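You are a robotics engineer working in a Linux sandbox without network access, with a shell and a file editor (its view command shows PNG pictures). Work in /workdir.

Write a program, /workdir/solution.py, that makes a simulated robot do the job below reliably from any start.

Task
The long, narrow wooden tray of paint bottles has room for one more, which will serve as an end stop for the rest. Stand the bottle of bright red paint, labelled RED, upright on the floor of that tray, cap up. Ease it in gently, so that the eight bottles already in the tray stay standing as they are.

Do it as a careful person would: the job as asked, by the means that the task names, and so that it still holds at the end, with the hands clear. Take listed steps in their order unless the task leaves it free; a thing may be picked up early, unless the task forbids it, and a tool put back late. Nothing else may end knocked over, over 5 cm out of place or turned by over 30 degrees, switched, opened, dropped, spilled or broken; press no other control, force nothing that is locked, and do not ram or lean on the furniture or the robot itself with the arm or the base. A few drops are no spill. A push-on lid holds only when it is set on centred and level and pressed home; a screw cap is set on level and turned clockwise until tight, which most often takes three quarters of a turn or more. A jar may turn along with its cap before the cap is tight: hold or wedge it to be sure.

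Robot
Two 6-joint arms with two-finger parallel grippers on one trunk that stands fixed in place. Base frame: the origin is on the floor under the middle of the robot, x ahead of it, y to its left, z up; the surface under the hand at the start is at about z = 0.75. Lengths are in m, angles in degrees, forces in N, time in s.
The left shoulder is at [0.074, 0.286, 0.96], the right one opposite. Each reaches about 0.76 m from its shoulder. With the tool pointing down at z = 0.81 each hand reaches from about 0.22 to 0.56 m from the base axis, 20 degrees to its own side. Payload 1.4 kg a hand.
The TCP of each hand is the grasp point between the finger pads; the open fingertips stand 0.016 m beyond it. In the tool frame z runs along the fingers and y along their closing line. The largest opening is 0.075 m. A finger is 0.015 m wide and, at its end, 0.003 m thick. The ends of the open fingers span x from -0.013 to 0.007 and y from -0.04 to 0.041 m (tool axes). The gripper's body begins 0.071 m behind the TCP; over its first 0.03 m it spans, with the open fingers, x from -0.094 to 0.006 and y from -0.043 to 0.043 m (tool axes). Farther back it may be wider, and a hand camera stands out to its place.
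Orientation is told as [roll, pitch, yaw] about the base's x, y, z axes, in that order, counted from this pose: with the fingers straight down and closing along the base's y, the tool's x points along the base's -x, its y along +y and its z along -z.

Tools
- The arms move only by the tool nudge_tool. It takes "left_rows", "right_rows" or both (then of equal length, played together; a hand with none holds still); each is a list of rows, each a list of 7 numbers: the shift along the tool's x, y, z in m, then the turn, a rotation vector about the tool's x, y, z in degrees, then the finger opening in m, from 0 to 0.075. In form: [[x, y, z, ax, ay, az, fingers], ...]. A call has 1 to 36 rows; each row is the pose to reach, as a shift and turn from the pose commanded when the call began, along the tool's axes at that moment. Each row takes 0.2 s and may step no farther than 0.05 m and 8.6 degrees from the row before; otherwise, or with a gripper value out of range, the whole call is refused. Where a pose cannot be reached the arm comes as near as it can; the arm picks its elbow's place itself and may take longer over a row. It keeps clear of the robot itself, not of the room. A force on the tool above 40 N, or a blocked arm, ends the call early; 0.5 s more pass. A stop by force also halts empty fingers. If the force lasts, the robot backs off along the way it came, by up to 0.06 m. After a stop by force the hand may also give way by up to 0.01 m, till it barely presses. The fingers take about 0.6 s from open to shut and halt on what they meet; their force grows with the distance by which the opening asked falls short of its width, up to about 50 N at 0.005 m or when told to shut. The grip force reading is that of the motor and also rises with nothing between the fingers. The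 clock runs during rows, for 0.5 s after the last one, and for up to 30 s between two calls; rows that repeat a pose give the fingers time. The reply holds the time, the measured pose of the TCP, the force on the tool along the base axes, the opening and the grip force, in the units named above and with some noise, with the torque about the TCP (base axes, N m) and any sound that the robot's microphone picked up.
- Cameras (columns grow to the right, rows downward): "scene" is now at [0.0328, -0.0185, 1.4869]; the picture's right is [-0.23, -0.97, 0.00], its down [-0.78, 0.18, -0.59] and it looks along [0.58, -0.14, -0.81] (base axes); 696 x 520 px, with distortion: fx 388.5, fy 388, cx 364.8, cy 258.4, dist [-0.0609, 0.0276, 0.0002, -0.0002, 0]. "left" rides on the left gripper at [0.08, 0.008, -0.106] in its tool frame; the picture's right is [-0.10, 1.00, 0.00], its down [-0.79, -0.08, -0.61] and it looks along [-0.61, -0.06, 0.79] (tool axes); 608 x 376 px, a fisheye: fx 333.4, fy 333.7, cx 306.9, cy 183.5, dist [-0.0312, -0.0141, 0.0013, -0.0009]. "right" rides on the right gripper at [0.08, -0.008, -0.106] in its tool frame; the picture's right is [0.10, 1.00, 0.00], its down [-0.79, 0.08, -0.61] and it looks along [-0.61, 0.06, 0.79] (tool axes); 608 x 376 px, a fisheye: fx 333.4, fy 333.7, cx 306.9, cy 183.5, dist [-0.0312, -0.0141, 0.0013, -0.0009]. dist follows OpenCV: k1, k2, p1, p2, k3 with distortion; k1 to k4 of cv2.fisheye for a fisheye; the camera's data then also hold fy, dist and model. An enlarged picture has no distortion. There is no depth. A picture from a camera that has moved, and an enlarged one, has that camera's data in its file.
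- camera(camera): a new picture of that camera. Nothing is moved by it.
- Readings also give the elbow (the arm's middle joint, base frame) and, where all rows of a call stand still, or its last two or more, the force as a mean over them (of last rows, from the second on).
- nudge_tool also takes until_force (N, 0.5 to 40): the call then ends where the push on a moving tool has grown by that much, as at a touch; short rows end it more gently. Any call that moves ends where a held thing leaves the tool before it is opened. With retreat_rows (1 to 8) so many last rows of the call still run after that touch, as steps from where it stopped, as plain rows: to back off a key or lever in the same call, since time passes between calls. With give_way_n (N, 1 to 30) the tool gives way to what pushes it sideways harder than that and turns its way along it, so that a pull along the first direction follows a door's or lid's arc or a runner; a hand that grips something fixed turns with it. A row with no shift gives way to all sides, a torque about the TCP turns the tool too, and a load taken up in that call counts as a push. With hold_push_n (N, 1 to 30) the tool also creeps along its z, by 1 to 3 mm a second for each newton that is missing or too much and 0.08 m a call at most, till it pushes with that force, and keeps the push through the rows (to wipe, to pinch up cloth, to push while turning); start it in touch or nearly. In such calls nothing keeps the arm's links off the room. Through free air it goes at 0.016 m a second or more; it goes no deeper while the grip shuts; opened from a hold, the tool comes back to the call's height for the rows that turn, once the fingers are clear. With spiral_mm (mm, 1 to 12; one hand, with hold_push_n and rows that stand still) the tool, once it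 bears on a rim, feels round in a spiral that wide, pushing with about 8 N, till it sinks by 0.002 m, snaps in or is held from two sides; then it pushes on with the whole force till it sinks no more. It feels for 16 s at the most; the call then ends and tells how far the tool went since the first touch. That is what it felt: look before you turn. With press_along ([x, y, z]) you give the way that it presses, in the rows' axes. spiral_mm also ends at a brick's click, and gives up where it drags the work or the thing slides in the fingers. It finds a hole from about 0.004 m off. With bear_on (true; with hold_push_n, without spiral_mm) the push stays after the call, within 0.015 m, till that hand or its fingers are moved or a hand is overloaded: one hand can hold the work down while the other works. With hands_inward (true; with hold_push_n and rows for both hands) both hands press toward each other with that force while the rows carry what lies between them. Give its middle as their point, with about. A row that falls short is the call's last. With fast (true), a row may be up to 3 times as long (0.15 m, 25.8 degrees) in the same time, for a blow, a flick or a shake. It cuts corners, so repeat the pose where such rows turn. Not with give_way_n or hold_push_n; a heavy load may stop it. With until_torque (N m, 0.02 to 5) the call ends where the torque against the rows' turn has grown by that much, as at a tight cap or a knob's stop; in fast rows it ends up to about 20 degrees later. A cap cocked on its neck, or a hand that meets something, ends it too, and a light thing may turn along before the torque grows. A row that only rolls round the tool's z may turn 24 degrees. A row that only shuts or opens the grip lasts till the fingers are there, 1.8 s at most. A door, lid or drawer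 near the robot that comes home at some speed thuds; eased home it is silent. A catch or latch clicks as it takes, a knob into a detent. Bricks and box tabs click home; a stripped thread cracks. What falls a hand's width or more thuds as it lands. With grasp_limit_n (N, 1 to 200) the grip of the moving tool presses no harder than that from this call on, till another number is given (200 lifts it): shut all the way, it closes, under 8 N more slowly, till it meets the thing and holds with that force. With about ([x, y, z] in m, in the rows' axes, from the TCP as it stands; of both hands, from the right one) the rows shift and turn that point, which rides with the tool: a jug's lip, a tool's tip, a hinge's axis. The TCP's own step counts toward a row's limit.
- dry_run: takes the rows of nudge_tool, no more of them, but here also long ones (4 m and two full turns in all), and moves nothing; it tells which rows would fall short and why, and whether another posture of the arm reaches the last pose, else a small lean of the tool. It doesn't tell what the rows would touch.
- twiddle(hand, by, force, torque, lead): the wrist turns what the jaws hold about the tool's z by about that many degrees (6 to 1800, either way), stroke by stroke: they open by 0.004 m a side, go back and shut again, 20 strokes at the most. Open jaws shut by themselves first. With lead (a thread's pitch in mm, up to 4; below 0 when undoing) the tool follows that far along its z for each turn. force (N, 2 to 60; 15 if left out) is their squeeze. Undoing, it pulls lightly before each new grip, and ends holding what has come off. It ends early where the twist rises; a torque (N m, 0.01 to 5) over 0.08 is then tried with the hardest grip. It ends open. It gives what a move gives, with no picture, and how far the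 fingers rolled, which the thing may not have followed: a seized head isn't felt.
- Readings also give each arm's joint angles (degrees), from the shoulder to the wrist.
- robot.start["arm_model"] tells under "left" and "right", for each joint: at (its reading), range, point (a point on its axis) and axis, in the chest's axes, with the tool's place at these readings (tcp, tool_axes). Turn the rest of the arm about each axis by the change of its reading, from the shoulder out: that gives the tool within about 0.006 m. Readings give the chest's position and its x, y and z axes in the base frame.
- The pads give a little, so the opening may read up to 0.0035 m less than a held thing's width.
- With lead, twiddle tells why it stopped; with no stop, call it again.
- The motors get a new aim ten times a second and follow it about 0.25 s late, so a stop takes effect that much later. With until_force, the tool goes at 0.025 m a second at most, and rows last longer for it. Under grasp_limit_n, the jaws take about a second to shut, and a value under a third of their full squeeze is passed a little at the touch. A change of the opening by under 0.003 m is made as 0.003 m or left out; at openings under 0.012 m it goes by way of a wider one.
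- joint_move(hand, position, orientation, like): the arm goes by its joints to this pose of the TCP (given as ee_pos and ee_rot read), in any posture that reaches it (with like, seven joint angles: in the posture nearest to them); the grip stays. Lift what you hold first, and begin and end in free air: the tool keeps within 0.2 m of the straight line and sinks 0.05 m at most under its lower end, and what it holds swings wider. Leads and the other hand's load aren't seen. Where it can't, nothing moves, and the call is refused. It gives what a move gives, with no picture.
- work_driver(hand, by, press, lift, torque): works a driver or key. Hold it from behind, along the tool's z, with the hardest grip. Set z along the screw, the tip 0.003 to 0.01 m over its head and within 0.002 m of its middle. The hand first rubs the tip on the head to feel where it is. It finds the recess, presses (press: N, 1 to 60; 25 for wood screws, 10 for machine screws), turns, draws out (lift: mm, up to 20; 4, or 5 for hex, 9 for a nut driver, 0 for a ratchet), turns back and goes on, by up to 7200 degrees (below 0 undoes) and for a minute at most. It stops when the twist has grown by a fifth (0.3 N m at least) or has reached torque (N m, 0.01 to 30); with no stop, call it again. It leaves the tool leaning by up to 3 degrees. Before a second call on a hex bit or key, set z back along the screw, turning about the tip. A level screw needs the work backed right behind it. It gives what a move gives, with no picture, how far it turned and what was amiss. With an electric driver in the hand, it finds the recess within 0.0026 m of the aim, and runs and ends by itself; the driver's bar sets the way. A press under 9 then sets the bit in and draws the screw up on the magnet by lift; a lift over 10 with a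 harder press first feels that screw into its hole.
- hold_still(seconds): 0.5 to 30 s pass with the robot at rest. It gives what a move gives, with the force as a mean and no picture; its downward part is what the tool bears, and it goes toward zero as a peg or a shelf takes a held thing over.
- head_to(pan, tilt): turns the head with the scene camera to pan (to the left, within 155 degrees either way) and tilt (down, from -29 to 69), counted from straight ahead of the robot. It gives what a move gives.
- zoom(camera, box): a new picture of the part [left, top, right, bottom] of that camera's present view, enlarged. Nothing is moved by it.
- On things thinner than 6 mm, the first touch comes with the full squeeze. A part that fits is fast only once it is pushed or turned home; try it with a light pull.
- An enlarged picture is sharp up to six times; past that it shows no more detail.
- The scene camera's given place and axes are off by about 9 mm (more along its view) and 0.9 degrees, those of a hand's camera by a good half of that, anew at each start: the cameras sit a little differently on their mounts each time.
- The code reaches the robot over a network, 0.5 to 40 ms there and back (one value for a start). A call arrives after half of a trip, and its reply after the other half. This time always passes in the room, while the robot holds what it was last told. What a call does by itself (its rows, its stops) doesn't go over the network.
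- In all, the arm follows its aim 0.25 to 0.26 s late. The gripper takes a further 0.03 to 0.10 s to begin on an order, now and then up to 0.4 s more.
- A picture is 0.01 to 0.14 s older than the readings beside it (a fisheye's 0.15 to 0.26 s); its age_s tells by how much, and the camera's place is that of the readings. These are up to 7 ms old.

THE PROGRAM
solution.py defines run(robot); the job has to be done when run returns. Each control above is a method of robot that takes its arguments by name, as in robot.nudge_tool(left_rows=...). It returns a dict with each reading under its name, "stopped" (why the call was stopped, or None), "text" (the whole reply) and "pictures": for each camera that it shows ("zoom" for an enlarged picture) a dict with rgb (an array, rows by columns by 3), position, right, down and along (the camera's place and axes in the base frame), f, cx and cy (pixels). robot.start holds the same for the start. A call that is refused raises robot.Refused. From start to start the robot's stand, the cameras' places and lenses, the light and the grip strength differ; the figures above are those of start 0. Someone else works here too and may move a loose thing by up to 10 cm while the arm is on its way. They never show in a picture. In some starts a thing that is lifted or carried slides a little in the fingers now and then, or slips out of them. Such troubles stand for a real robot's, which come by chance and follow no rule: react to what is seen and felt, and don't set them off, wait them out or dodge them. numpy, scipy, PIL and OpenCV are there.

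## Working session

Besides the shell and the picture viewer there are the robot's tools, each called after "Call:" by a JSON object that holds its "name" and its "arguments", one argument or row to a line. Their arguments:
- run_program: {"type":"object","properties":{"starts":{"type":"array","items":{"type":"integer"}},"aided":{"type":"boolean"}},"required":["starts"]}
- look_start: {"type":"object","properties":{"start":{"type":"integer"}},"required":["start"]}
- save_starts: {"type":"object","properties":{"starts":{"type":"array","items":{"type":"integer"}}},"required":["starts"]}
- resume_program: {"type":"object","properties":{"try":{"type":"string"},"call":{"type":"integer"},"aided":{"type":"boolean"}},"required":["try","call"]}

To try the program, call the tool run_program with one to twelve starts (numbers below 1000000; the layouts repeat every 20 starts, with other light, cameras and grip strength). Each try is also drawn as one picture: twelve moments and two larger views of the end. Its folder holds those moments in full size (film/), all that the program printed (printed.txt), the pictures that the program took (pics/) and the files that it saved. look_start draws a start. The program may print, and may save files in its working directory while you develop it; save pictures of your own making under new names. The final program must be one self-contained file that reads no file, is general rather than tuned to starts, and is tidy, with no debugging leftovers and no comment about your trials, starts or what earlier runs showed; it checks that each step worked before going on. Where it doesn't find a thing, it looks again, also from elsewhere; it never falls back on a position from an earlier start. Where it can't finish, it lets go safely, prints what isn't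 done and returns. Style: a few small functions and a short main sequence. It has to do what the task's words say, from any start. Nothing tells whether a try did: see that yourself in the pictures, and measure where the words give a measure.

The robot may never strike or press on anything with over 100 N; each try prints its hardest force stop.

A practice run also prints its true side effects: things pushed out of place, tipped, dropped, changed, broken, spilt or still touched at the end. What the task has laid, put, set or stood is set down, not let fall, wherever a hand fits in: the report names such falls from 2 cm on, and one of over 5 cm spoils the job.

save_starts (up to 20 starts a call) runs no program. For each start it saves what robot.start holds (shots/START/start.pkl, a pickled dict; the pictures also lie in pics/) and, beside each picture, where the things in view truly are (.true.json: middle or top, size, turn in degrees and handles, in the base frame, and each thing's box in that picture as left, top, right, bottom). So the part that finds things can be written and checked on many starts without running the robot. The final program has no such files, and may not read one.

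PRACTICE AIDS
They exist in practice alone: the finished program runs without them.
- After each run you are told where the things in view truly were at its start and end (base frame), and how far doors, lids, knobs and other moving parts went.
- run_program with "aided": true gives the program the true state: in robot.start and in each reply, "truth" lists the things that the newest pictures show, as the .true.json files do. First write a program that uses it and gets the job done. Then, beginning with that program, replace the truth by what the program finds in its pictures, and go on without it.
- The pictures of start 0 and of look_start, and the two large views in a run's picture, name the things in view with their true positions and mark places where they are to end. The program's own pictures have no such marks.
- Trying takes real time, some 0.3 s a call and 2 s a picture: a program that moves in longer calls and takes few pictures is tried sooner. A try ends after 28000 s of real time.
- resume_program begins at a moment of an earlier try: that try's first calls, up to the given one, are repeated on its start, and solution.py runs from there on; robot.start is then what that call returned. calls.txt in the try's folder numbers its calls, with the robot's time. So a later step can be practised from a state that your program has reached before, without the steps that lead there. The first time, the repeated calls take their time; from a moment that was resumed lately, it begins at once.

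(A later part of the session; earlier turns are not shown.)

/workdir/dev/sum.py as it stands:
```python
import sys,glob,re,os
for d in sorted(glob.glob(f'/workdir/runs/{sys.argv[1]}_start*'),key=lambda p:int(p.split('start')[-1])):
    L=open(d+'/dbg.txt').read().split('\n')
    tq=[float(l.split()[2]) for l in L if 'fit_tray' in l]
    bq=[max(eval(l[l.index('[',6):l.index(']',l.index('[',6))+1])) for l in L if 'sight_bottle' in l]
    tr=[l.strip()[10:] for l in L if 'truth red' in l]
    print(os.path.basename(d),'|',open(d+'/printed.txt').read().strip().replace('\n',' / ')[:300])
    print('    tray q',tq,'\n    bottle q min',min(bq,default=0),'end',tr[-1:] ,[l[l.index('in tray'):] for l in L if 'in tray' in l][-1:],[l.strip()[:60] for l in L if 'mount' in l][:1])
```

Call:
{"name": "run_program", "arguments": {
  "starts": [20,21,22,25],
  "aided": true
}}

```text
start 20: the program ran to its end; ended at 72 s after 79 calls; force stops 0; side effects: none; picture: runs/007_start20/film.png
truly, at the start (base frame, m): red paint bottle middle [0.44, -0.359, 0.793], turned 111.0 degrees; bottle tray top [0.495, 0.212, 0.754], turned -135.0 degrees; brown paint flip lid middle [0.416, 0.133, 0.849], turned to -0.0 degrees (shut 0.0, open 150.0); brown paint bottle cap middle [0.416, 0.133, 0.836], turned -135.0 degrees; black paint flip lid middle [0.445, 0.162, 0.849], turned to -0.0 degrees (shut 0.0, open 150.0); black paint bottle cap middle [0.445, 0.162, 0.836], turned -135.0 degrees; brown paint bottle middle [0.416, 0.133, 0.797], turned -135.0 degrees; white paint flip lid middle [0.474, 0.191, 0.849], turned to -0.0 degrees (shut 0.0, open 150.0); white paint bottle cap middle [0.474, 0.191, 0.836], turned -135.0 degrees; black paint bottle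 middle [0.445, 0.162, 0.797], turned -135.0 degrees; white paint bottle middle [0.474, 0.191, 0.797], turned -135.0 degrees; rubber stamp middle [0.191, -0.728, 0.913], turned -125.0 degrees; pink paint bottle middle [0.503, 0.22, 0.797], turned -135.0 degrees; rose window painting middle [0.344, -0.459, 0.758], turned -138.0 degrees; purple paint flip lid middle [0.531, 0.249, 0.849], turned to -0.0 degrees (shut 0.0, open 150.0); bottle tray middle [0.495, 0.212, 0.763], turned -135.0 degrees
truly, at the end (base frame, m): red paint bottle middle [0.383, 0.099, 0.797], turned 159.0 degrees; rubber stamp middle [0.191, -0.728, 0.913], turned -125.0 degrees; rose window painting middle [0.344, -0.459, 0.758], turned -138.0 degrees; yellow paint flip lid middle [0.515, -0.432, 0.845], turned to -0.0 degrees (shut 0.0, open 150.0); yellow paint bottle cap middle [0.515, -0.432, 0.832], turned -178.0 degrees; orange-tipped pen cap middle [0.434, -0.397, 0.755], turned 121.0 degrees; orange-tipped pen middle [0.404, -0.35, 0.755], turned 121.0 degrees; short dotting tool middle [0.461, -0.561, 0.754], turned -17.0 degrees; yellow paint bottle middle [0.515, -0.432, 0.793], turned -178.0 degrees; mount-board title card middle [0.088, -0.795, 0.881], turned -139.0 degrees; teal paint flip lid middle [0.536, -0.365, 0.845], turned to -0.0 degrees (shut 0.0, open 150.0); teal paint bottle cap middle [0.536, -0.365, 0.832], turned 143.0 degrees; ink pad lid middle [0.18, -0.859, 0.894], turned to -0.0 degrees (shut 0.0, open 175.0); red-tipped pen middle [0.54, -0.513, 0.755], turned 143.0 degrees; teal paint bottle middle [0.536, -0.365, 0.793], turned 143.0 degrees; ink pad middle [0.18, -0.859, 0.886], turned -135.0 degrees
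truly, parts that move: brown paint flip lid turns from 0 (shut) to 150 (open) degrees: -0 at the start, -0 to -0 on the way, -0 at the end; black paint flip lid turns from 0 (shut) to 150 (open) degrees: -0 at the start, -0 to -0 on the way, -0 at the end; white paint flip lid turns from 0 (shut) to 150 (open) degrees: -0 at the start, -0 to -0 on the way, -0 at the end; purple paint flip lid turns from 0 (shut) to 150 (open) degrees: -0 at the start, -0 to -0 on the way, -0 at the end; red paint flip lid turns from 0 (shut) to 150 (open) degrees: -0 at the start, -0 to -0 on the way, -0 at the end; yellow paint flip lid turns from 0 (shut) to 150 (open) degrees: -0 at the start, -0 to -0 on the way, -0 at the end; ink pad lid turns from 0 (shut) to 175 (open) degrees: -0 at the start, -0 to -0 on the way, -0 at the end; card drawer slides from 0 (shut) to 240 (open) mm: 0 at the start, 0 to 0 on the way, 0 at the end
The red bottle stands in the tray.

start 21: the program ran to its end; ended at 141 s after 180 calls; force stops 0; side effects: none; picture: runs/007_start21/film.png
truly, at the start (base frame, m): red paint bottle middle [0.476, -0.324, 0.793], turned 111.0 degrees; brown paint flip lid middle [0.451, 0.169, 0.849], turned to -0.0 degrees (shut 0.0, open 150.0); brown paint bottle cap middle [0.451, 0.168, 0.836], turned -135.0 degrees; black paint flip lid middle [0.48, 0.198, 0.849], turned to -0.0 degrees (shut 0.0, open 150.0); black paint bottle cap middle [0.48, 0.197, 0.836], turned -135.0 degrees; brown paint bottle middle [0.451, 0.168, 0.797], turned -135.0 degrees; white paint flip lid middle [0.509, 0.227, 0.849], turned to -0.0 degrees (shut 0.0, open 150.0); red paint flip lid middle [0.476, -0.324, 0.845], turned to -0.0 degrees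 (shut 0.0, open 150.0); white paint bottle cap middle [0.509, 0.226, 0.836], turned -135.0 degrees; red paint bottle cap middle [0.476, -0.324, 0.832], turned 111.0 degrees; black paint bottle middle [0.48, 0.197, 0.797], turned -135.0 degrees; orange-tipped pen middle [0.443, -0.314, 0.755], turned 119.0 degrees; butterfly painting middle [0.519, -0.17, 0.758], turned -135.0 degrees; pink paint flip lid middle [0.538, 0.256, 0.849], turned to -0.0 degrees (shut 0.0, open 150.0); white paint bottle middle [0.509, 0.226, 0.797], turned -135.0 degrees; pink paint bottle cap middle [0.538, 0.255, 0.836], turned -135.0 degrees
truly, at the end (base frame, m): red paint bottle middle [0.416, 0.134, 0.797], turned 161.0 degrees; rubber stamp middle [0.226, -0.693, 0.913], turned -125.0 degrees; rose window painting middle [0.379, -0.424, 0.758], turned -138.0 degrees; mount-board title card middle [0.124, -0.76, 0.881], turned -139.0 degrees; ink pad lid middle [0.215, -0.823, 0.894], turned to -0.0 degrees (shut 0.0, open 175.0); ink pad middle [0.216, -0.824, 0.886], turned -135.0 degrees; short dotting tool middle [0.496, -0.526, 0.754], turned -17.0 degrees; yellow paint flip lid middle [0.55, -0.396, 0.845], turned to -0.0 degrees (shut 0.0, open 150.0); orange-tipped pen cap middle [0.468, -0.362, 0.755], turned 124.0 degrees; orange-tipped pen middle [0.436, -0.317, 0.755], turned 124.0 degrees; yellow paint bottle cap middle [0.55, -0.397, 0.832], turned -178.0 degrees; card drawer middle [0.179, -0.767, 0.771], slid to 0.0 (shut 0.0, open 0.24); white paint flip lid middle [0.509, 0.227, 0.849], turned to -0.0 degrees (shut 0.0, open 150.0); yellow paint bottle middle [0.55, -0.397, 0.793], turned -178.0 degrees; black paint flip lid middle [0.48, 0.198, 0.849], turned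 to -0.0 degrees (shut 0.0, open 150.0); pink paint flip lid middle [0.538, 0.256, 0.849], turned to -0.0 degrees (shut 0.0, open 150.0)
truly, parts that move: brown paint flip lid turns from 0 (shut) to 150 (open) degrees: -0 at the start, -0 to -0 on the way, -0 at the end; black paint flip lid turns from 0 (shut) to 150 (open) degrees: -0 at the start, -0 to -0 on the way, -0 at the end; white paint flip lid turns from 0 (shut) to 150 (open) degrees: -0 at the start, -0 to -0 on the way, -0 at the end; red paint flip lid turns from 0 (shut) to 150 (open) degrees: -0 at the start, -0 to -0 on the way, -0 at the end; pink paint flip lid turns from 0 (shut) to 150 (open) degrees: -0 at the start, -0 to -0 on the way, -0 at the end; teal paint flip lid turns from 0 (shut) to 150 (open) degrees: -0 at the start, -0 to -0 on the way, -0 at the end; yellow paint flip lid turns from 0 (shut) to 150 (open) degrees: -0 at the start, -0 to -0 on the way, -0 at the end; ink pad lid turns from 0 (shut) to 175 (open) degrees: -0 at the start, -0 to -0 on the way, -0 at the end
Attempt 2: the red bottle is not to be seen
Attempt 3: the red bottle is not to be seen
Attempt 4: the red bottle is not to be seen
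Attempt 5: the red bottle is not to be seen
Attempt 6: the red bottle is not to be seen
Attempt 7: the red bottle is not to be seen
Attempt 8: the red bottle is not to be seen
Attempt 9: the red bottle is not to be seen
Not done: the red bottle does not stand in the tray.

start 22: the program ran to its end; ended at 177 s after 203 calls; force stops 0; side effects: none; picture: runs/007_start22/film.png
truly, at the start (base frame, m): red paint bottle middle [0.476, -0.253, 0.793], turned 111.0 degrees; bottle tray top [0.53, 0.318, 0.754], turned -135.0 degrees; rubber stamp middle [0.226, -0.622, 0.913], turned -125.0 degrees; brown paint flip lid middle [0.451, 0.239, 0.849], turned to -0.0 degrees (shut 0.0, open 150.0); rose window painting middle [0.379, -0.353, 0.758], turned -138.0 degrees; brown paint bottle cap middle [0.451, 0.239, 0.836], turned -135.0 degrees; black paint flip lid middle [0.48, 0.268, 0.849], turned to -0.0 degrees (shut 0.0, open 150.0); black paint bottle cap middle [0.48, 0.268, 0.836], turned -135.0 degrees; brown paint bottle middle [0.451, 0.239, 0.797], turned -135.0 degrees; short dotting tool middle [0.496, -0.455, 0.754], turned -17.0 degrees; mount-board title card middle [0.124, -0.689, 0.881], turned -139.0 degrees; white paint flip lid middle [0.509, 0.297, 0.849], turned to -0.0 degrees (shut 0.0, open 150.0); red paint flip lid middle [0.476, -0.253, 0.845], turned to -0.0 degrees (shut 0.0, open 150.0); red paint bottle cap middle [0.476, -0.253, 0.832], turned 111.0 degrees; white paint bottle cap middle [0.509, 0.297, 0.836], turned -135.0 degrees; black paint bottle middle [0.48, 0.268, 0.797], turned -135.0 degrees
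truly, at the end (base frame, m): red paint bottle middle [0.413, 0.203, 0.797], turned 161.0 degrees; rubber stamp middle [0.226, -0.622, 0.913], turned -125.0 degrees; mount-board title card middle [0.124, -0.689, 0.881], turned -139.0 degrees; ink pad lid middle [0.215, -0.753, 0.894], turned to -0.0 degrees (shut 0.0, open 175.0); ink pad middle [0.216, -0.753, 0.886], turned -135.0 degrees; rose window painting middle [0.379, -0.353, 0.758], turned -138.0 degrees; card drawer middle [0.179, -0.697, 0.771], slid to 0.0 (shut 0.0, open 0.24); brown paint flip lid middle [0.451, 0.239, 0.849], turned to -0.0 degrees (shut 0.0, open 150.0); black paint flip lid middle [0.48, 0.268, 0.849], turned to -0.0 degrees (shut 0.0, open 150.0); red paint flip lid middle [0.413, 0.204, 0.849], turned to -0.0 degrees (shut 0.0, open 150.0); brown paint bottle cap middle [0.451, 0.239, 0.836], turned -135.0 degrees; white paint flip lid middle [0.509, 0.297, 0.849], turned to -0.0 degrees (shut 0.0, open 150.0); black paint bottle cap middle [0.48, 0.268, 0.836], turned -135.0 degrees; red paint bottle cap middle [0.413, 0.203, 0.836], turned 161.0 degrees; white paint bottle cap middle [0.509, 0.297, 0.836], turned -135.0 degrees; pink paint flip lid middle [0.538, 0.326, 0.849], turned to -0.0 degrees (shut 0.0, open 150.0)
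truly, parts that move: brown paint flip lid turns from 0 (shut) to 150 (open) degrees: -0 at the start, -0 to -0 on the way, -0 at the end; black paint flip lid turns from 0 (shut) to 150 (open) degrees: -0 at the start, -0 to -0 on the way, -0 at the end; white paint flip lid turns from 0 (shut) to 150 (open) degrees: -0 at the start, -0 to -0 on the way, -0 at the end; red paint flip lid turns from 0 (shut) to 150 (open) degrees: -0 at the start, -0 to -0 on the way, -0 at the end; ink pad lid turns from 0 (shut) to 175 (open) degrees: -0 at the start, -0 to -0 on the way, -0 at the end; yellow paint flip lid turns from 0 (shut) to 150 (open) degrees: -0 at the start, -0 to -0 on the way, -0 at the end; card drawer slides from 0 (shut) to 240 (open) mm: 0 at the start, 0 to 0 on the way, 0 at the end; pink paint flip lid turns from 0 (shut) to 150 (open) degrees: -0 at the start, -0 to -0 on the way, -0 at the end
Attempt 2: the tray with its row of bottles is not to be seen
Attempt 3: the red bottle is not to be seen
Attempt 4: the red bottle is not to be seen
Attempt 5: the tray with its row of bottles is not to be seen
Attempt 6: the tray with its row of bottles is not to be seen
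Attempt 7: the red bottle is not to be seen
The red bottle stands in the tray.

start 25: the program ran to its end; ended at 162 s after 175 calls; force stops 0; side effects: none; picture: runs/007_start25/film.png
truly, at the start (base frame, m): red paint bottle middle [0.476, -0.253, 0.793], turned 111.0 degrees; bottle tray top [0.53, 0.318, 0.754], turned -135.0 degrees; brown paint flip lid middle [0.451, 0.239, 0.849], turned to -0.0 degrees (shut 0.0, open 150.0); brown paint bottle cap middle [0.451, 0.239, 0.836], turned -135.0 degrees; black paint flip lid middle [0.48, 0.268, 0.849], turned to -0.0 degrees (shut 0.0, open 150.0); rubber stamp middle [0.226, -0.622, 0.913], turned -125.0 degrees; black paint bottle cap middle [0.48, 0.268, 0.836], turned -135.0 degrees; brown paint bottle middle [0.451, 0.239, 0.797], turned -135.0 degrees; white paint flip lid middle [0.509, 0.297, 0.849], turned to -0.0 degrees (shut 0.0, open 150.0); black paint bottle middle [0.48, 0.268, 0.797], turned -135.0 degrees; white paint bottle cap middle [0.509, 0.297, 0.836], turned -135.0 degrees; white paint bottle middle [0.509, 0.297, 0.797], turned -135.0 degrees; pink paint flip lid middle [0.538, 0.326, 0.849], turned to -0.0 degrees (shut 0.0, open 150.0); pink paint bottle cap middle [0.538, 0.326, 0.836], turned -135.0 degrees; rose window painting middle [0.379, -0.353, 0.758], turned -138.0 degrees; pink paint bottle middle [0.538, 0.326, 0.797], turned -135.0 degrees
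truly, at the end (base frame, m): red paint bottle middle [0.424, 0.159, 0.797], turned 163.0 degrees; rubber stamp middle [0.226, -0.622, 0.913], turned -125.0 degrees; mount-board title card middle [0.124, -0.689, 0.881], turned -139.0 degrees; ink pad lid middle [0.215, -0.753, 0.894], turned to -0.0 degrees (shut 0.0, open 175.0); ink pad middle [0.216, -0.753, 0.886], turned -135.0 degrees; rose window painting middle [0.379, -0.353, 0.758], turned -138.0 degrees; card drawer middle [0.179, -0.697, 0.771], slid to 0.0 (shut 0.0, open 0.24); black paint flip lid middle [0.484, 0.246, 0.849], turned to -0.0 degrees (shut 0.0, open 150.0); white paint flip lid middle [0.512, 0.277, 0.849], turned to -0.0 degrees (shut 0.0, open 150.0); short dotting tool middle [0.496, -0.455, 0.754], turned -17.0 degrees; brown paint flip lid middle [0.457, 0.215, 0.849], turned to -0.0 degrees (shut 0.0, open 150.0); black paint bottle cap middle [0.485, 0.246, 0.836], turned -131.0 degrees; white paint bottle cap middle [0.512, 0.276, 0.836], turned -132.0 degrees; pink paint flip lid middle [0.539, 0.307, 0.849], turned to -0.0 degrees (shut 0.0, open 150.0); brown paint bottle cap middle [0.458, 0.215, 0.836], turned -131.0 degrees; pink paint bottle cap middle [0.539, 0.307, 0.836], turned -132.0 degrees
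truly, parts that move: brown paint flip lid turns from 0 (shut) to 150 (open) degrees: -0 at the start, -0 to -0 on the way, -0 at the end; black paint flip lid turns from 0 (shut) to 150 (open) degrees: -0 at the start, -0 to -0 on the way, -0 at the end; white paint flip lid turns from 0 (shut) to 150 (open) degrees: -0 at the start, -0 to -0 on the way, -0 at the end; pink paint flip lid turns from 0 (shut) to 150 (open) degrees: -0 at the start, -0 to -0 on the way, -0 at the end; ink pad lid turns from 0 (shut) to 175 (open) degrees: -0 at the start, -0 to -0 on the way, -0 at the end; red paint flip lid turns from 0 (shut) to 150 (open) degrees: -0 at the start, -0 to -0 on the way, -0 at the end; card drawer slides from 0 (shut) to 240 (open) mm: 0 at the start, 0 to 0 on the way, 0 at the end; yellow paint flip lid turns from 0 (shut) to 150 (open) degrees: -0 at the start, -0 to -0 on the way, -0 at the end
Attempt 1: the red bottle is not where it was
Attempt 3: the red bottle is not where it was
The red bottle stands in the tray.
```

```bash
cd /workdir && python3 dev/sum.py 007 | cut -c1-330; grep -n "==" runs/007_start25/dbg.txt | tr '\n' ' '; echo; awk '/== pick_up/{c++} c==1' runs/007_start25/dbg.txt | cut -c1-150 | tail -62 | head -52
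```

```text
007_start20 | The red bottle stands in the tray.
    tray q [0.61, 0.19, 0.57, 0.52, 0.51, 0.48, 0.47, 0.59, 0.44, 0.5, 0.55, 0.43, 0.41, 0.52] 
    bottle q min 0.43 end ['[0.383, 0.099, 0.797] 0'] ['in tray [48.2 -2.3  3.5]'] ['mount [ 0.3 -1.2  3. ] [ 0.3  0.1 -0.1]']
007_start21 | Attempt 2: the red bottle is not to be seen / Attempt 3: the red bottle is not to be seen / Attempt 4: the red bottle is not to be seen / Attempt 5: the red bottle is not to be seen / Attempt 6: the red bottle is not to be seen / Attempt 7: the red bottle is not to be seen / Attempt 8: the red bottl
    tray q [0.6, 0.24, 0.56, 0.53, 0.5, 0.46, 0.46, 0.59, 0.58, 0.46, 0.4, 0.49, 0.52, 0.53, 0.32, 0.41, 0.34, 0.48, 0.25, 0.49, 0.49, 0.49, 0.49, 0.49, 0.49, 0.49] 
    bottle q min 0.45 end ['[0.416, 0.134, 0.797] 0'] ['in tray [-230.2 -360.2    2.9]'] ['mount [-4.5  2.7 10. ] [ 0.2  0.1 -0.1]']
007_start22 | Attempt 2: the tray with its row of bottles is not to be seen / Attempt 3: the red bottle is not to be seen / Attempt 4: the red bottle is not to be seen / Attempt 5: the tray with its row of bottles is not to be seen / Attempt 6: the tray with its row of bottles is not to be seen / Attempt 7: the r
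    tray q [0.64, 0.22, 0.59, 0.56, 0.54, 0.53, 0.59, 0.6, 0.55, 0.43, 0.44, 0.5, 0.47, 0.52, 0.35, 0.2, 0.23, 0.37, 0.22, 0.24, 0.38, 0.32, 0.21, 0.34, 0.32, 0.14, 0.36, 0.21, 0.23, 0.36, 0.46, 0.24, 0.26, 0.2, 0.22, 0.28, 0.17, 0.24, 0.49, 0.3, 0.22, 0.23, 0.36, 0.22, 0.24, 0.41, 0.34, 0.19, 0.2, 0.31, 0.14, 0.39, 0.21, 0.23, 
    bottle q min 0.46 end ['[0.413, 0.203, 0.797] 0'] ['in tray [79.1 -4.5  4.8]'] ['mount [-1.9 -0.5  5.5] [ 0.   0.2 -0. ]']
007_start25 | Attempt 1: the red bottle is not where it was / Attempt 3: the red bottle is not where it was / The red bottle stands in the tray.
    tray q [0.64, 0.12, 0.6, 0.58, 0.56, 0.54, 0.57, 0.61, 0.47, 0.49, 0.47, 0.65, 0.54, 0.56, 0.59, 0.57, 0.45, 0.45, 0.45, 0.47, 0.52, 0.28, 0.49, 0.24, 0.6] 
    bottle q min 0.46 end ['[0.424, 0.159, 0.797] 0'] ['in tray [ 34.7 -12.8   4.7]'] ['mount [ 0.2  2.4 -0.4] [-0.2  0.2  0. ]']
6:== find_tray 10:== find_bottle 12:== pick_up 30:== carry 92:== ease_in 116:== put_aside 129:== touch_down 134:== withdraw 142:== find_tray 145:== find_bottle 147:== pick_up 165:== carry 176:== ease_in 207:== touch_down 216:== withdraw 220:== withdraw 225:== find_tray 230:== find_bottle 232:== pick_up 248:== put_aside 261:== touch_down 266:== withdraw 274:== find_tray 277:== find_bottle 
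   [55] sight_bottle [0.48, 0.48] [473.7 133.7 779.9] axis [3.  0.2] tcp in bottle [ 0.  -0.7 47.4] load axis -2.2 45.4
   [55] fit_tray 0.54 [380.8 172.8 747.8] moved [-2.  -2.5 -0.8] yaw 43.8 tilt 3.6
   hop from [ 38.7 -90.8  38. ]
      truth red [0.466, 0.152, 0.829] 1
[56] right t 47.5 at [467.9 147.3 826.7] err [-0.8 -0.4 -0.5] rot [0.0, -43.0, 47.9] gap 0.0293 54.0 
   [57] sight_bottle [0.48, 0.47] [465.4 147.4 779.4] axis [3.4 0.6] tcp in bottle [-0.3 -0.6 47.3] load axis -2.1 45.7
   [57] fit_tray 0.57 [382.  170.3 748.6] moved [ 1.  -2.3  0.7] yaw 44.1 tilt 3.7
== ease_in
   hop from [ 42.5 -72.8  36.2]
      truth red [0.444, 0.178, 0.832] 1
[58] right t 50.3 at [446.8 172.8 830.5] err [1.8 0.1 2. ] rot [0.8, -43.5, 50.3] gap 0.0293 54.3 
   [59] sight_bottle [0.48, 0.48] [443.6 173.3 783.3] axis [3.3 0.1] tcp in bottle [ 0.4 -0.6 47.3] load axis -2.0 45.7
   [59] fit_tray 0.61 [380.6 169.  748.1] moved [-1.5 -1.3 -0.5] yaw 44.2 tilt 3.7
   hop from [ 46.6 -39.   39.2]
      truth red [0.417, 0.2, 0.829] 0
[60] right t 51.8 at [419.  194.6 827.7] err [-1.7 -1.  -1.6] rot [1.6, -43.4, 53.0] gap 0.0293 53.8 
   [61] sight_bottle [0.45, 0.46] [415.6 195.8 780.5] axis [ 3.9 -0.2] tcp in bottle [ 0.1 -1.1 47.4] load axis -2.2 45.6
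   [61] fit_tray 0.47 [380.3 167.1 748. ] moved [-0.4 -1.8 -0.1] yaw 44.3 tilt 3.7
   hop from [43.9 -2.5 34.6]
      truth red [0.414, 0.204, 0.825] 1
[62] right t 52.9 at [416.6 198.6 823.8] err [1.9 2.7 6.1] rot [1.6, -43.9, 53.5] gap 0.0293 53.9 
   [63] sight_bottle [0.48, 0.48] [413.6 199.4 776.5] axis [ 3.6 -0.3] tcp in bottle [ 0.  -0.6 47.4] load axis -1.9 45.8
   [63] fit_tray 0.49 [380.  166.5 745.9] moved [-0.3 -0.5 -2.2] yaw 44.2 tilt 3.8
   hop from [45.6  1.7 32.7]
      truth red [0.411, 0.2, 0.814] 1
[64] right t 54.0 at [413.4 194.9 812.3] err [-1.  -0.9 -1.5] rot [1.6, -43.7, 53.5] gap 0.0293 53.8 
   [65] sight_bottle [0.48, 0.48] [410.7 196.2 765. ] axis [ 3.5 -0.6] tcp in bottle [-0.2 -0.9 47.4] load axis -2.1 45.3
   [65] fit_tray 0.47 [381.1 165.5 746.2] moved [ 1.2 -1.1  0.3] yaw 44.1 tilt 3.9
   hop from [41.7  2.5 20.7]
      truth red [0.409, 0.198, 0.797] 1
[66] right t 55.1 at [411.7 192.3 795.9] err [-3.7 -2.1 -6.4] rot [1.5, -42.4, 53.7] gap 0.0293 53.8 
== put_aside
   hop from [34.8 -2.3  1.5]
      truth red [0.407, 0.197, 0.816] 2
[71] right t 58.8 at [410.  191.6 815.9] err [ -1.   -1.  -16.5] rot [0.6, -41.7, 54.3] gap 0.0293 53.4 
   hop from [31.4 -1.2 21.4]
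      truth red [0.408, 0.198, 0.838] 1
[72] right t 59.8 at [411.2 193.  837.1] err [2.1 2.1 4.6] rot [0.1, -43.6, 54.9] gap 0.0293 54.1 
   hop from [33.9 -0.  42.7]
      truth red [0.431, 0.18, 0.837] 1
[73] right t 60.9 at [435.9 172.9 835.6] err [-3.4  0.8  3.2] rot [-0.1, -43.0, 51.9] gap 0.0293 53.2 
   hop from [ 37.4 -31.8  42.8]
      truth red [0.458, 0.158, 0.837] 1
[74] right t 62.0 at [462.8 151.4 835.3] err [-0.5  0.4  4.5] rot [-0.2, -43.1, 48.7] gap 0.0293 54.2 
== touch_down
      truth red [0.459, 0.16, 0.839] 1
[75] right t 62.7 at [464.3 152.8 836.2] err [1.5 1.4 4.9] rot [-0.3, -43.6, 48.7] gap 0.0293 54.0 
      truth red [0.459, 0.16, 0.838] 1
[76] right t 63.4 at [464.3 153.  835.7] err [1.5 1.6 3.5] rot [-0.1, -43.7, 48.5] gap 0.0293 53.7 
== withdraw
      truth red [0.478, 0.16, 0.793] 0
[77] right t 64.6 at [466.  153.3 836. ] err [1.7 0.3 0.3] rot [0.0, -44.1, 48.5] gap 0.0554 0.2 
```

```bash
cd /workdir && sed -n '190,280p' runs/007_start25/dbg.txt | cut -c1-140; cd runs/007_start25/pics; grep -n "camera\|zoom" ../calls.txt | sed -n '28,36p'; ls | grep png | sed -n '33,42p'
```

```text
   [113] sight_bottle [0.61, 0.61] [408.9 195.8 779.7] axis [ 3.9 -0.4] tcp in bottle [ 4.   4.  61.8] load axis 0.0 42.4
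   [113] fit_tray 0.45 [376.8 165.  746.6] moved [ 0.7 -1.9  0.3] yaw 43.3 tilt 3.5
   hop from [43.1  2.  34.8]
      truth red [0.41, 0.201, 0.819] 1
[114] right t 102.8 at [415.4 199.1 833.1] err [-0.3  0.5  2. ] rot [4.3, -40.5, 52.0] gap 0.0275 53.5 
   [115] sight_bottle [0.62, 0.62] [407.9 195.4 771.6] axis [ 3.7 -0.5] tcp in bottle [ 4.   3.6 61.8] load axis -0.0 42.3
   [115] fit_tray 0.45 [378.8 164.6 746.7] moved [ 2.1 -0.5  0.2] yaw 43.2 tilt 3.3
   hop from [41.3  3.7 26.3]
      truth red [0.411, 0.201, 0.812] 0
[116] right t 103.9 at [417.1 199.6 825.9] err [-0.5  1.7  2.8] rot [4.1, -41.3, 52.0] gap 0.0275 54.0 
   [117] sight_bottle [0.6, 0.6] [410.2 196.  764.2] axis [ 3.3 -0.7] tcp in bottle [ 3.9  3.9 62. ] load axis -0.1 42.7
   [117] fit_tray 0.45 [381.  165.2 746.8] moved [2.2 0.5 0.1] yaw 43.1 tilt 3.2
   hop from [41.7  3.4 18.8]
      truth red [0.411, 0.2, 0.8] 0
[118] right t 105.0 at [417.7 198.  813.9] err [-1.8 -0.6 -2. ] rot [3.6, -40.7, 52.2] gap 0.0275 54.0 
   [119] sight_bottle [0.58, 0.58] [411.1 194.4 752.3] axis [ 3.  -0.7] tcp in bottle [ 4.   3.8 61.8] load axis -0.1 42.0
   [119] fit_tray 0.47 [382.7 165.5 747.5] moved [1.8 0.3 0.6] yaw 42.9 tilt 3.3
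== touch_down
      truth red [0.413, 0.2, 0.798] 0
[120] right t 106.1 at [418.6 198.9 811.7] err [0.9 0.9 1.8] rot [3.1, -40.9, 52.3] gap 0.0275 54.2 
      truth red [0.413, 0.201, 0.797] 0
[121] right t 106.8 at [418.2 199.5 810.5] err [0.5 1.5 2.8] rot [3.2, -41.0, 52.5] gap 0.0275 54.1 
      truth red [0.414, 0.202, 0.797] 1
[122] right t 107.5 at [420.9 199.9 810.4] err [3.2 1.9 3.9] rot [3.5, -41.5, 52.2] gap 0.0275 54.6 
   [123] sight_bottle [0.57, 0.57] [414.5 196.9 748.6] axis [ 2.4 -1.5] tcp in bottle [ 4.3  4.1 62. ] load axis -0.2 41.7
   [123] fit_tray 0.52 [383.4 165.3 747. ] moved [ 0.8 -0.2 -0.5] yaw 43.0 tilt 3.4
== withdraw
      truth red [0.414, 0.203, 0.797] 0
[124] right t 109.0 at [420.  199.3 808.4] err [-0.9 -0.6 -2. ] rot [3.5, -41.5, 52.3] gap 0.0545 0.0 
[125] right t 110.8 at [390.8 155.2 853.9] err [ -0.7   0.8 -14.3] rot [3.4, -40.5, 52.5] gap 0.0545 0.1 
== withdraw
[126] right t 112.5 at [365.  113.5 916.4] err [2.  2.3 1.8] rot [3.3, -40.7, 52.4] gap 0.0545 0.0 
[127] left t 113.2 at [ 239.3  480.8 1020.9] err [-0.7  0.8  0.9] rot [-0.1, -0.1, 40.0] gap 0.0751 0.2 
[128] right t 114.4 at [362.5 108.8 975. ] err [-2.5 -4.7 -5. ] rot [3.3, -39.8, 52.4] gap 0.0745 0.0 
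[129] right t 119.1 at [ 244.5 -478.7 1020.1] err [4.5 1.3 0.1] rot [1.3, -0.1, -39.8] gap 0.0745 0.1 
== find_tray
   [132] fit_tray 0.28 [378.1 188.9 758.8] moved [9.4 6.4 0.6] yaw 45.1 tilt 2.8
   [133] fit_tray 0.49 [330.6 145.3 763.2] moved [-16.8 -15.3  13.9] yaw 45.1 tilt 0.9
   [133] fit_tray 0.24 [673.2 487.1 755.8] moved [ -7.5 -16.2   6.8] yaw -135.1 tilt 1.3
   [133] row_stands True
== find_bottle
   [140] find_bottle [0.46] [391.3 207.  767.2] axis [-1.  -0.5] in tray [86.6  0.6  2.7]
== pick_up
[141] right t 131.0 at [322.3 101.8 998.2] err [-2.5 -4.3  1.1] rot [0.6, -21.2, 56.0] gap 0.0745 0.0 
[142] right t 132.3 at [335.9 126.  898. ] err [ 0.2  3.2 -9.1] rot [0.4, -41.6, 57.0] gap 0.0745 0.1 
   mount [ 0.1  1.6 -0.6] [-0.3  0.3  0.1]
   [144] sight_bottle [0.0, 0.75] [410.5 191.9 742.2] axis [ 2.5 -1.3] tcp in bottle [-81.4 -62.4 153.9] load axis -2.5 41.9
[145] right t 134.4 at [378.7 138.8 835.8] err [-1.2 -1.8  8.7] rot [-0.4, -43.5, 56.9] gap 0.0745 0.0 
   [146] sight_bottle [0.63, 0.63] [416.8 195.1 743.2] axis [ 2.1 -2.9] tcp in bottle [-41.5 -51.6  93.9] load axis -3.7 42.3
[147] right t 135.9 at [402.7 171.4 812.5] err [0.5 3.9 4.4] rot [-0.3, -44.5, 57.2] gap 0.0745 0.1 
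   [148] sight_bottle [0.53, 0.53] [416.6 196.9 744.8] axis [ 3.2 -1.8] tcp in bottle [-17.7 -23.3  67.6] load axis -3.9 44.7
[149] right t 137.3 at [420.8 196.4 794.3] err [ 1.4  1.1 -0.4] rot [-0.1, -43.0, 57.2] gap 0.0745 0.1 
   [150] sight_bottle [0.5, 0.5] [414.6 193.4 748.1] axis [5.  1.8] tcp in bottle [ 2.2  1.6 46.6] load axis -3.3 47.3
[151] right t 138.2 at [421.1 196.2 795.2] err [ 2.2  1.3 -2.7] rot [-0.2, -43.0, 57.3] gap 0.0745 0.1 
[152] right t 138.9 at [417.6 193.  790.8] err [-1.3 -1.9 -7.1] rot [0.3, -42.1, 56.6] gap 0.0745 0.1 
[153] right t 139.7 at [417.4 192.9 793.2] err [-1.5 -2.  -4.7] rot [0.3, -42.3, 56.5] gap 0.0745 0.1 
      truth red [0.415, 0.202, 0.797] 1
[154] right t 141.0 at [417.3 193.1 794.7] err [-0.1  0.2  1.5] rot [0.4, -42.5, 56.4] gap 0.0293 53.7 
== put_aside
   hop from [ 93.3 -25.2  -0.3]
      truth red [0.414, 0.194, 0.824] 2
[159] right t 144.7 at [415.3 186.1 822.3] err [ -1.5  -6.6 -10.8] rot [-0.1, -41.4, 54.7] gap 0.0293 53.7 
   hop from [ 86.4 -29.1  27.2]
      truth red [0.414, 0.19, 0.799] 17
[160] right t 145.4 at [416.  186.5 839.6] err [1.4 1.5 6.5] rot [-0.1, -43.6, 53.9] gap 0.0302 0.1 
   hop from [ 88.9 -29.   44.5]
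      truth red [0.405, 0.173, 0.8] 19
[161] right t 146.5 at [411.4 164.7 839.5] err [-5.9 13.2  6.4] rot [1.1, -45.0, 52.2] gap 0.0232 54.2 
   hop from [ 71.3 -40.4  44.4]
      truth red [0.414, 0.145, 0.803] 19
[162] right t 147.6 at [420.  137.6 841.9] err [4.3 6.2 8.8] rot [0.6, -45.0, 50.1] gap 0.0232 54.3 
== touch_down
      truth red [0.414, 0.146, 0.803] 19
[163] right t 148.3 at [420.  137.5 840.9] err [ 0.  -0.1  3. ] rot [0.6, -45.2, 50.1] gap 0.0232 53.6 
      truth red [0.414, 0.146, 0.802] 20
[164] right t 149.0 at [420.2 137.3 840. ] err [ 0.2 -0.3  3.1] rot [0.6, -45.4, 50.0] gap 0.0232 53.9 
== withdraw
      truth red [0.425, 0.159, 0.797] 1
[165] right t 150.2 at [422.8 126.4 834.5] err [  2.6 -10.9  -5.5] rot [-0.1, -43.6, 49.7] gap 0.0554 0.0 
      truth red [0.424, 0.159, 0.797] 0
[166] right t 151.9 at [388.2  84.5 887.4] err [ 1.2  0.1 -5. ] rot [-0.4, -42.8, 49.9] gap 0.0554 0.1 
[167] left t 152.6 at [ 238.7  480.1 1019.3] err [-1.3  0.1 -0.7] rot [-0.1, 0.2, 40.0] gap 0.0751 0.0 
[168] right t 153.9 at [386.   82.5 973.4] err [-2.2 -2.  -6.6] rot [-0.7, -41.8, 50.2] gap 0.0751 0.1 
[169] right t 158.4 at [ 235.3 -476.2 1023.7] err [-4.7  3.8  3.7] rot [0.9, -0.5, -40.3] gap 0.0751 0.2 
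== find_tray
   [172] fit_tray 0.6 [379.1 153.8 757.8] moved [46.3 10.4 -6.8] yaw 48.4 tilt 1.1
   [172] row_stands True
== find_bottle
   [175] find_bottle [0.22, 0.28, 0.21, 0.3, 0.58] [411.8 171.2 761.8] axis [-1.4 -1.1] in tray [ 34.7 -12.8   4.7]
61:61 51.8 s camera
63:63 52.9 s camera
65:65 54.0 s camera
67:67 55.1 s camera
69:69 56.3 s camera
83:83 74.4 s camera
84:84 74.4 s zoom
86:86 76.2 s camera
87:87 76.3 s zoom
073_right.png
075_right.png
078_right.png
095_scene.png
096_zoom.png
098_scene.png
099_zoom.png
103_right.png
104_right.png
107_right.png
```

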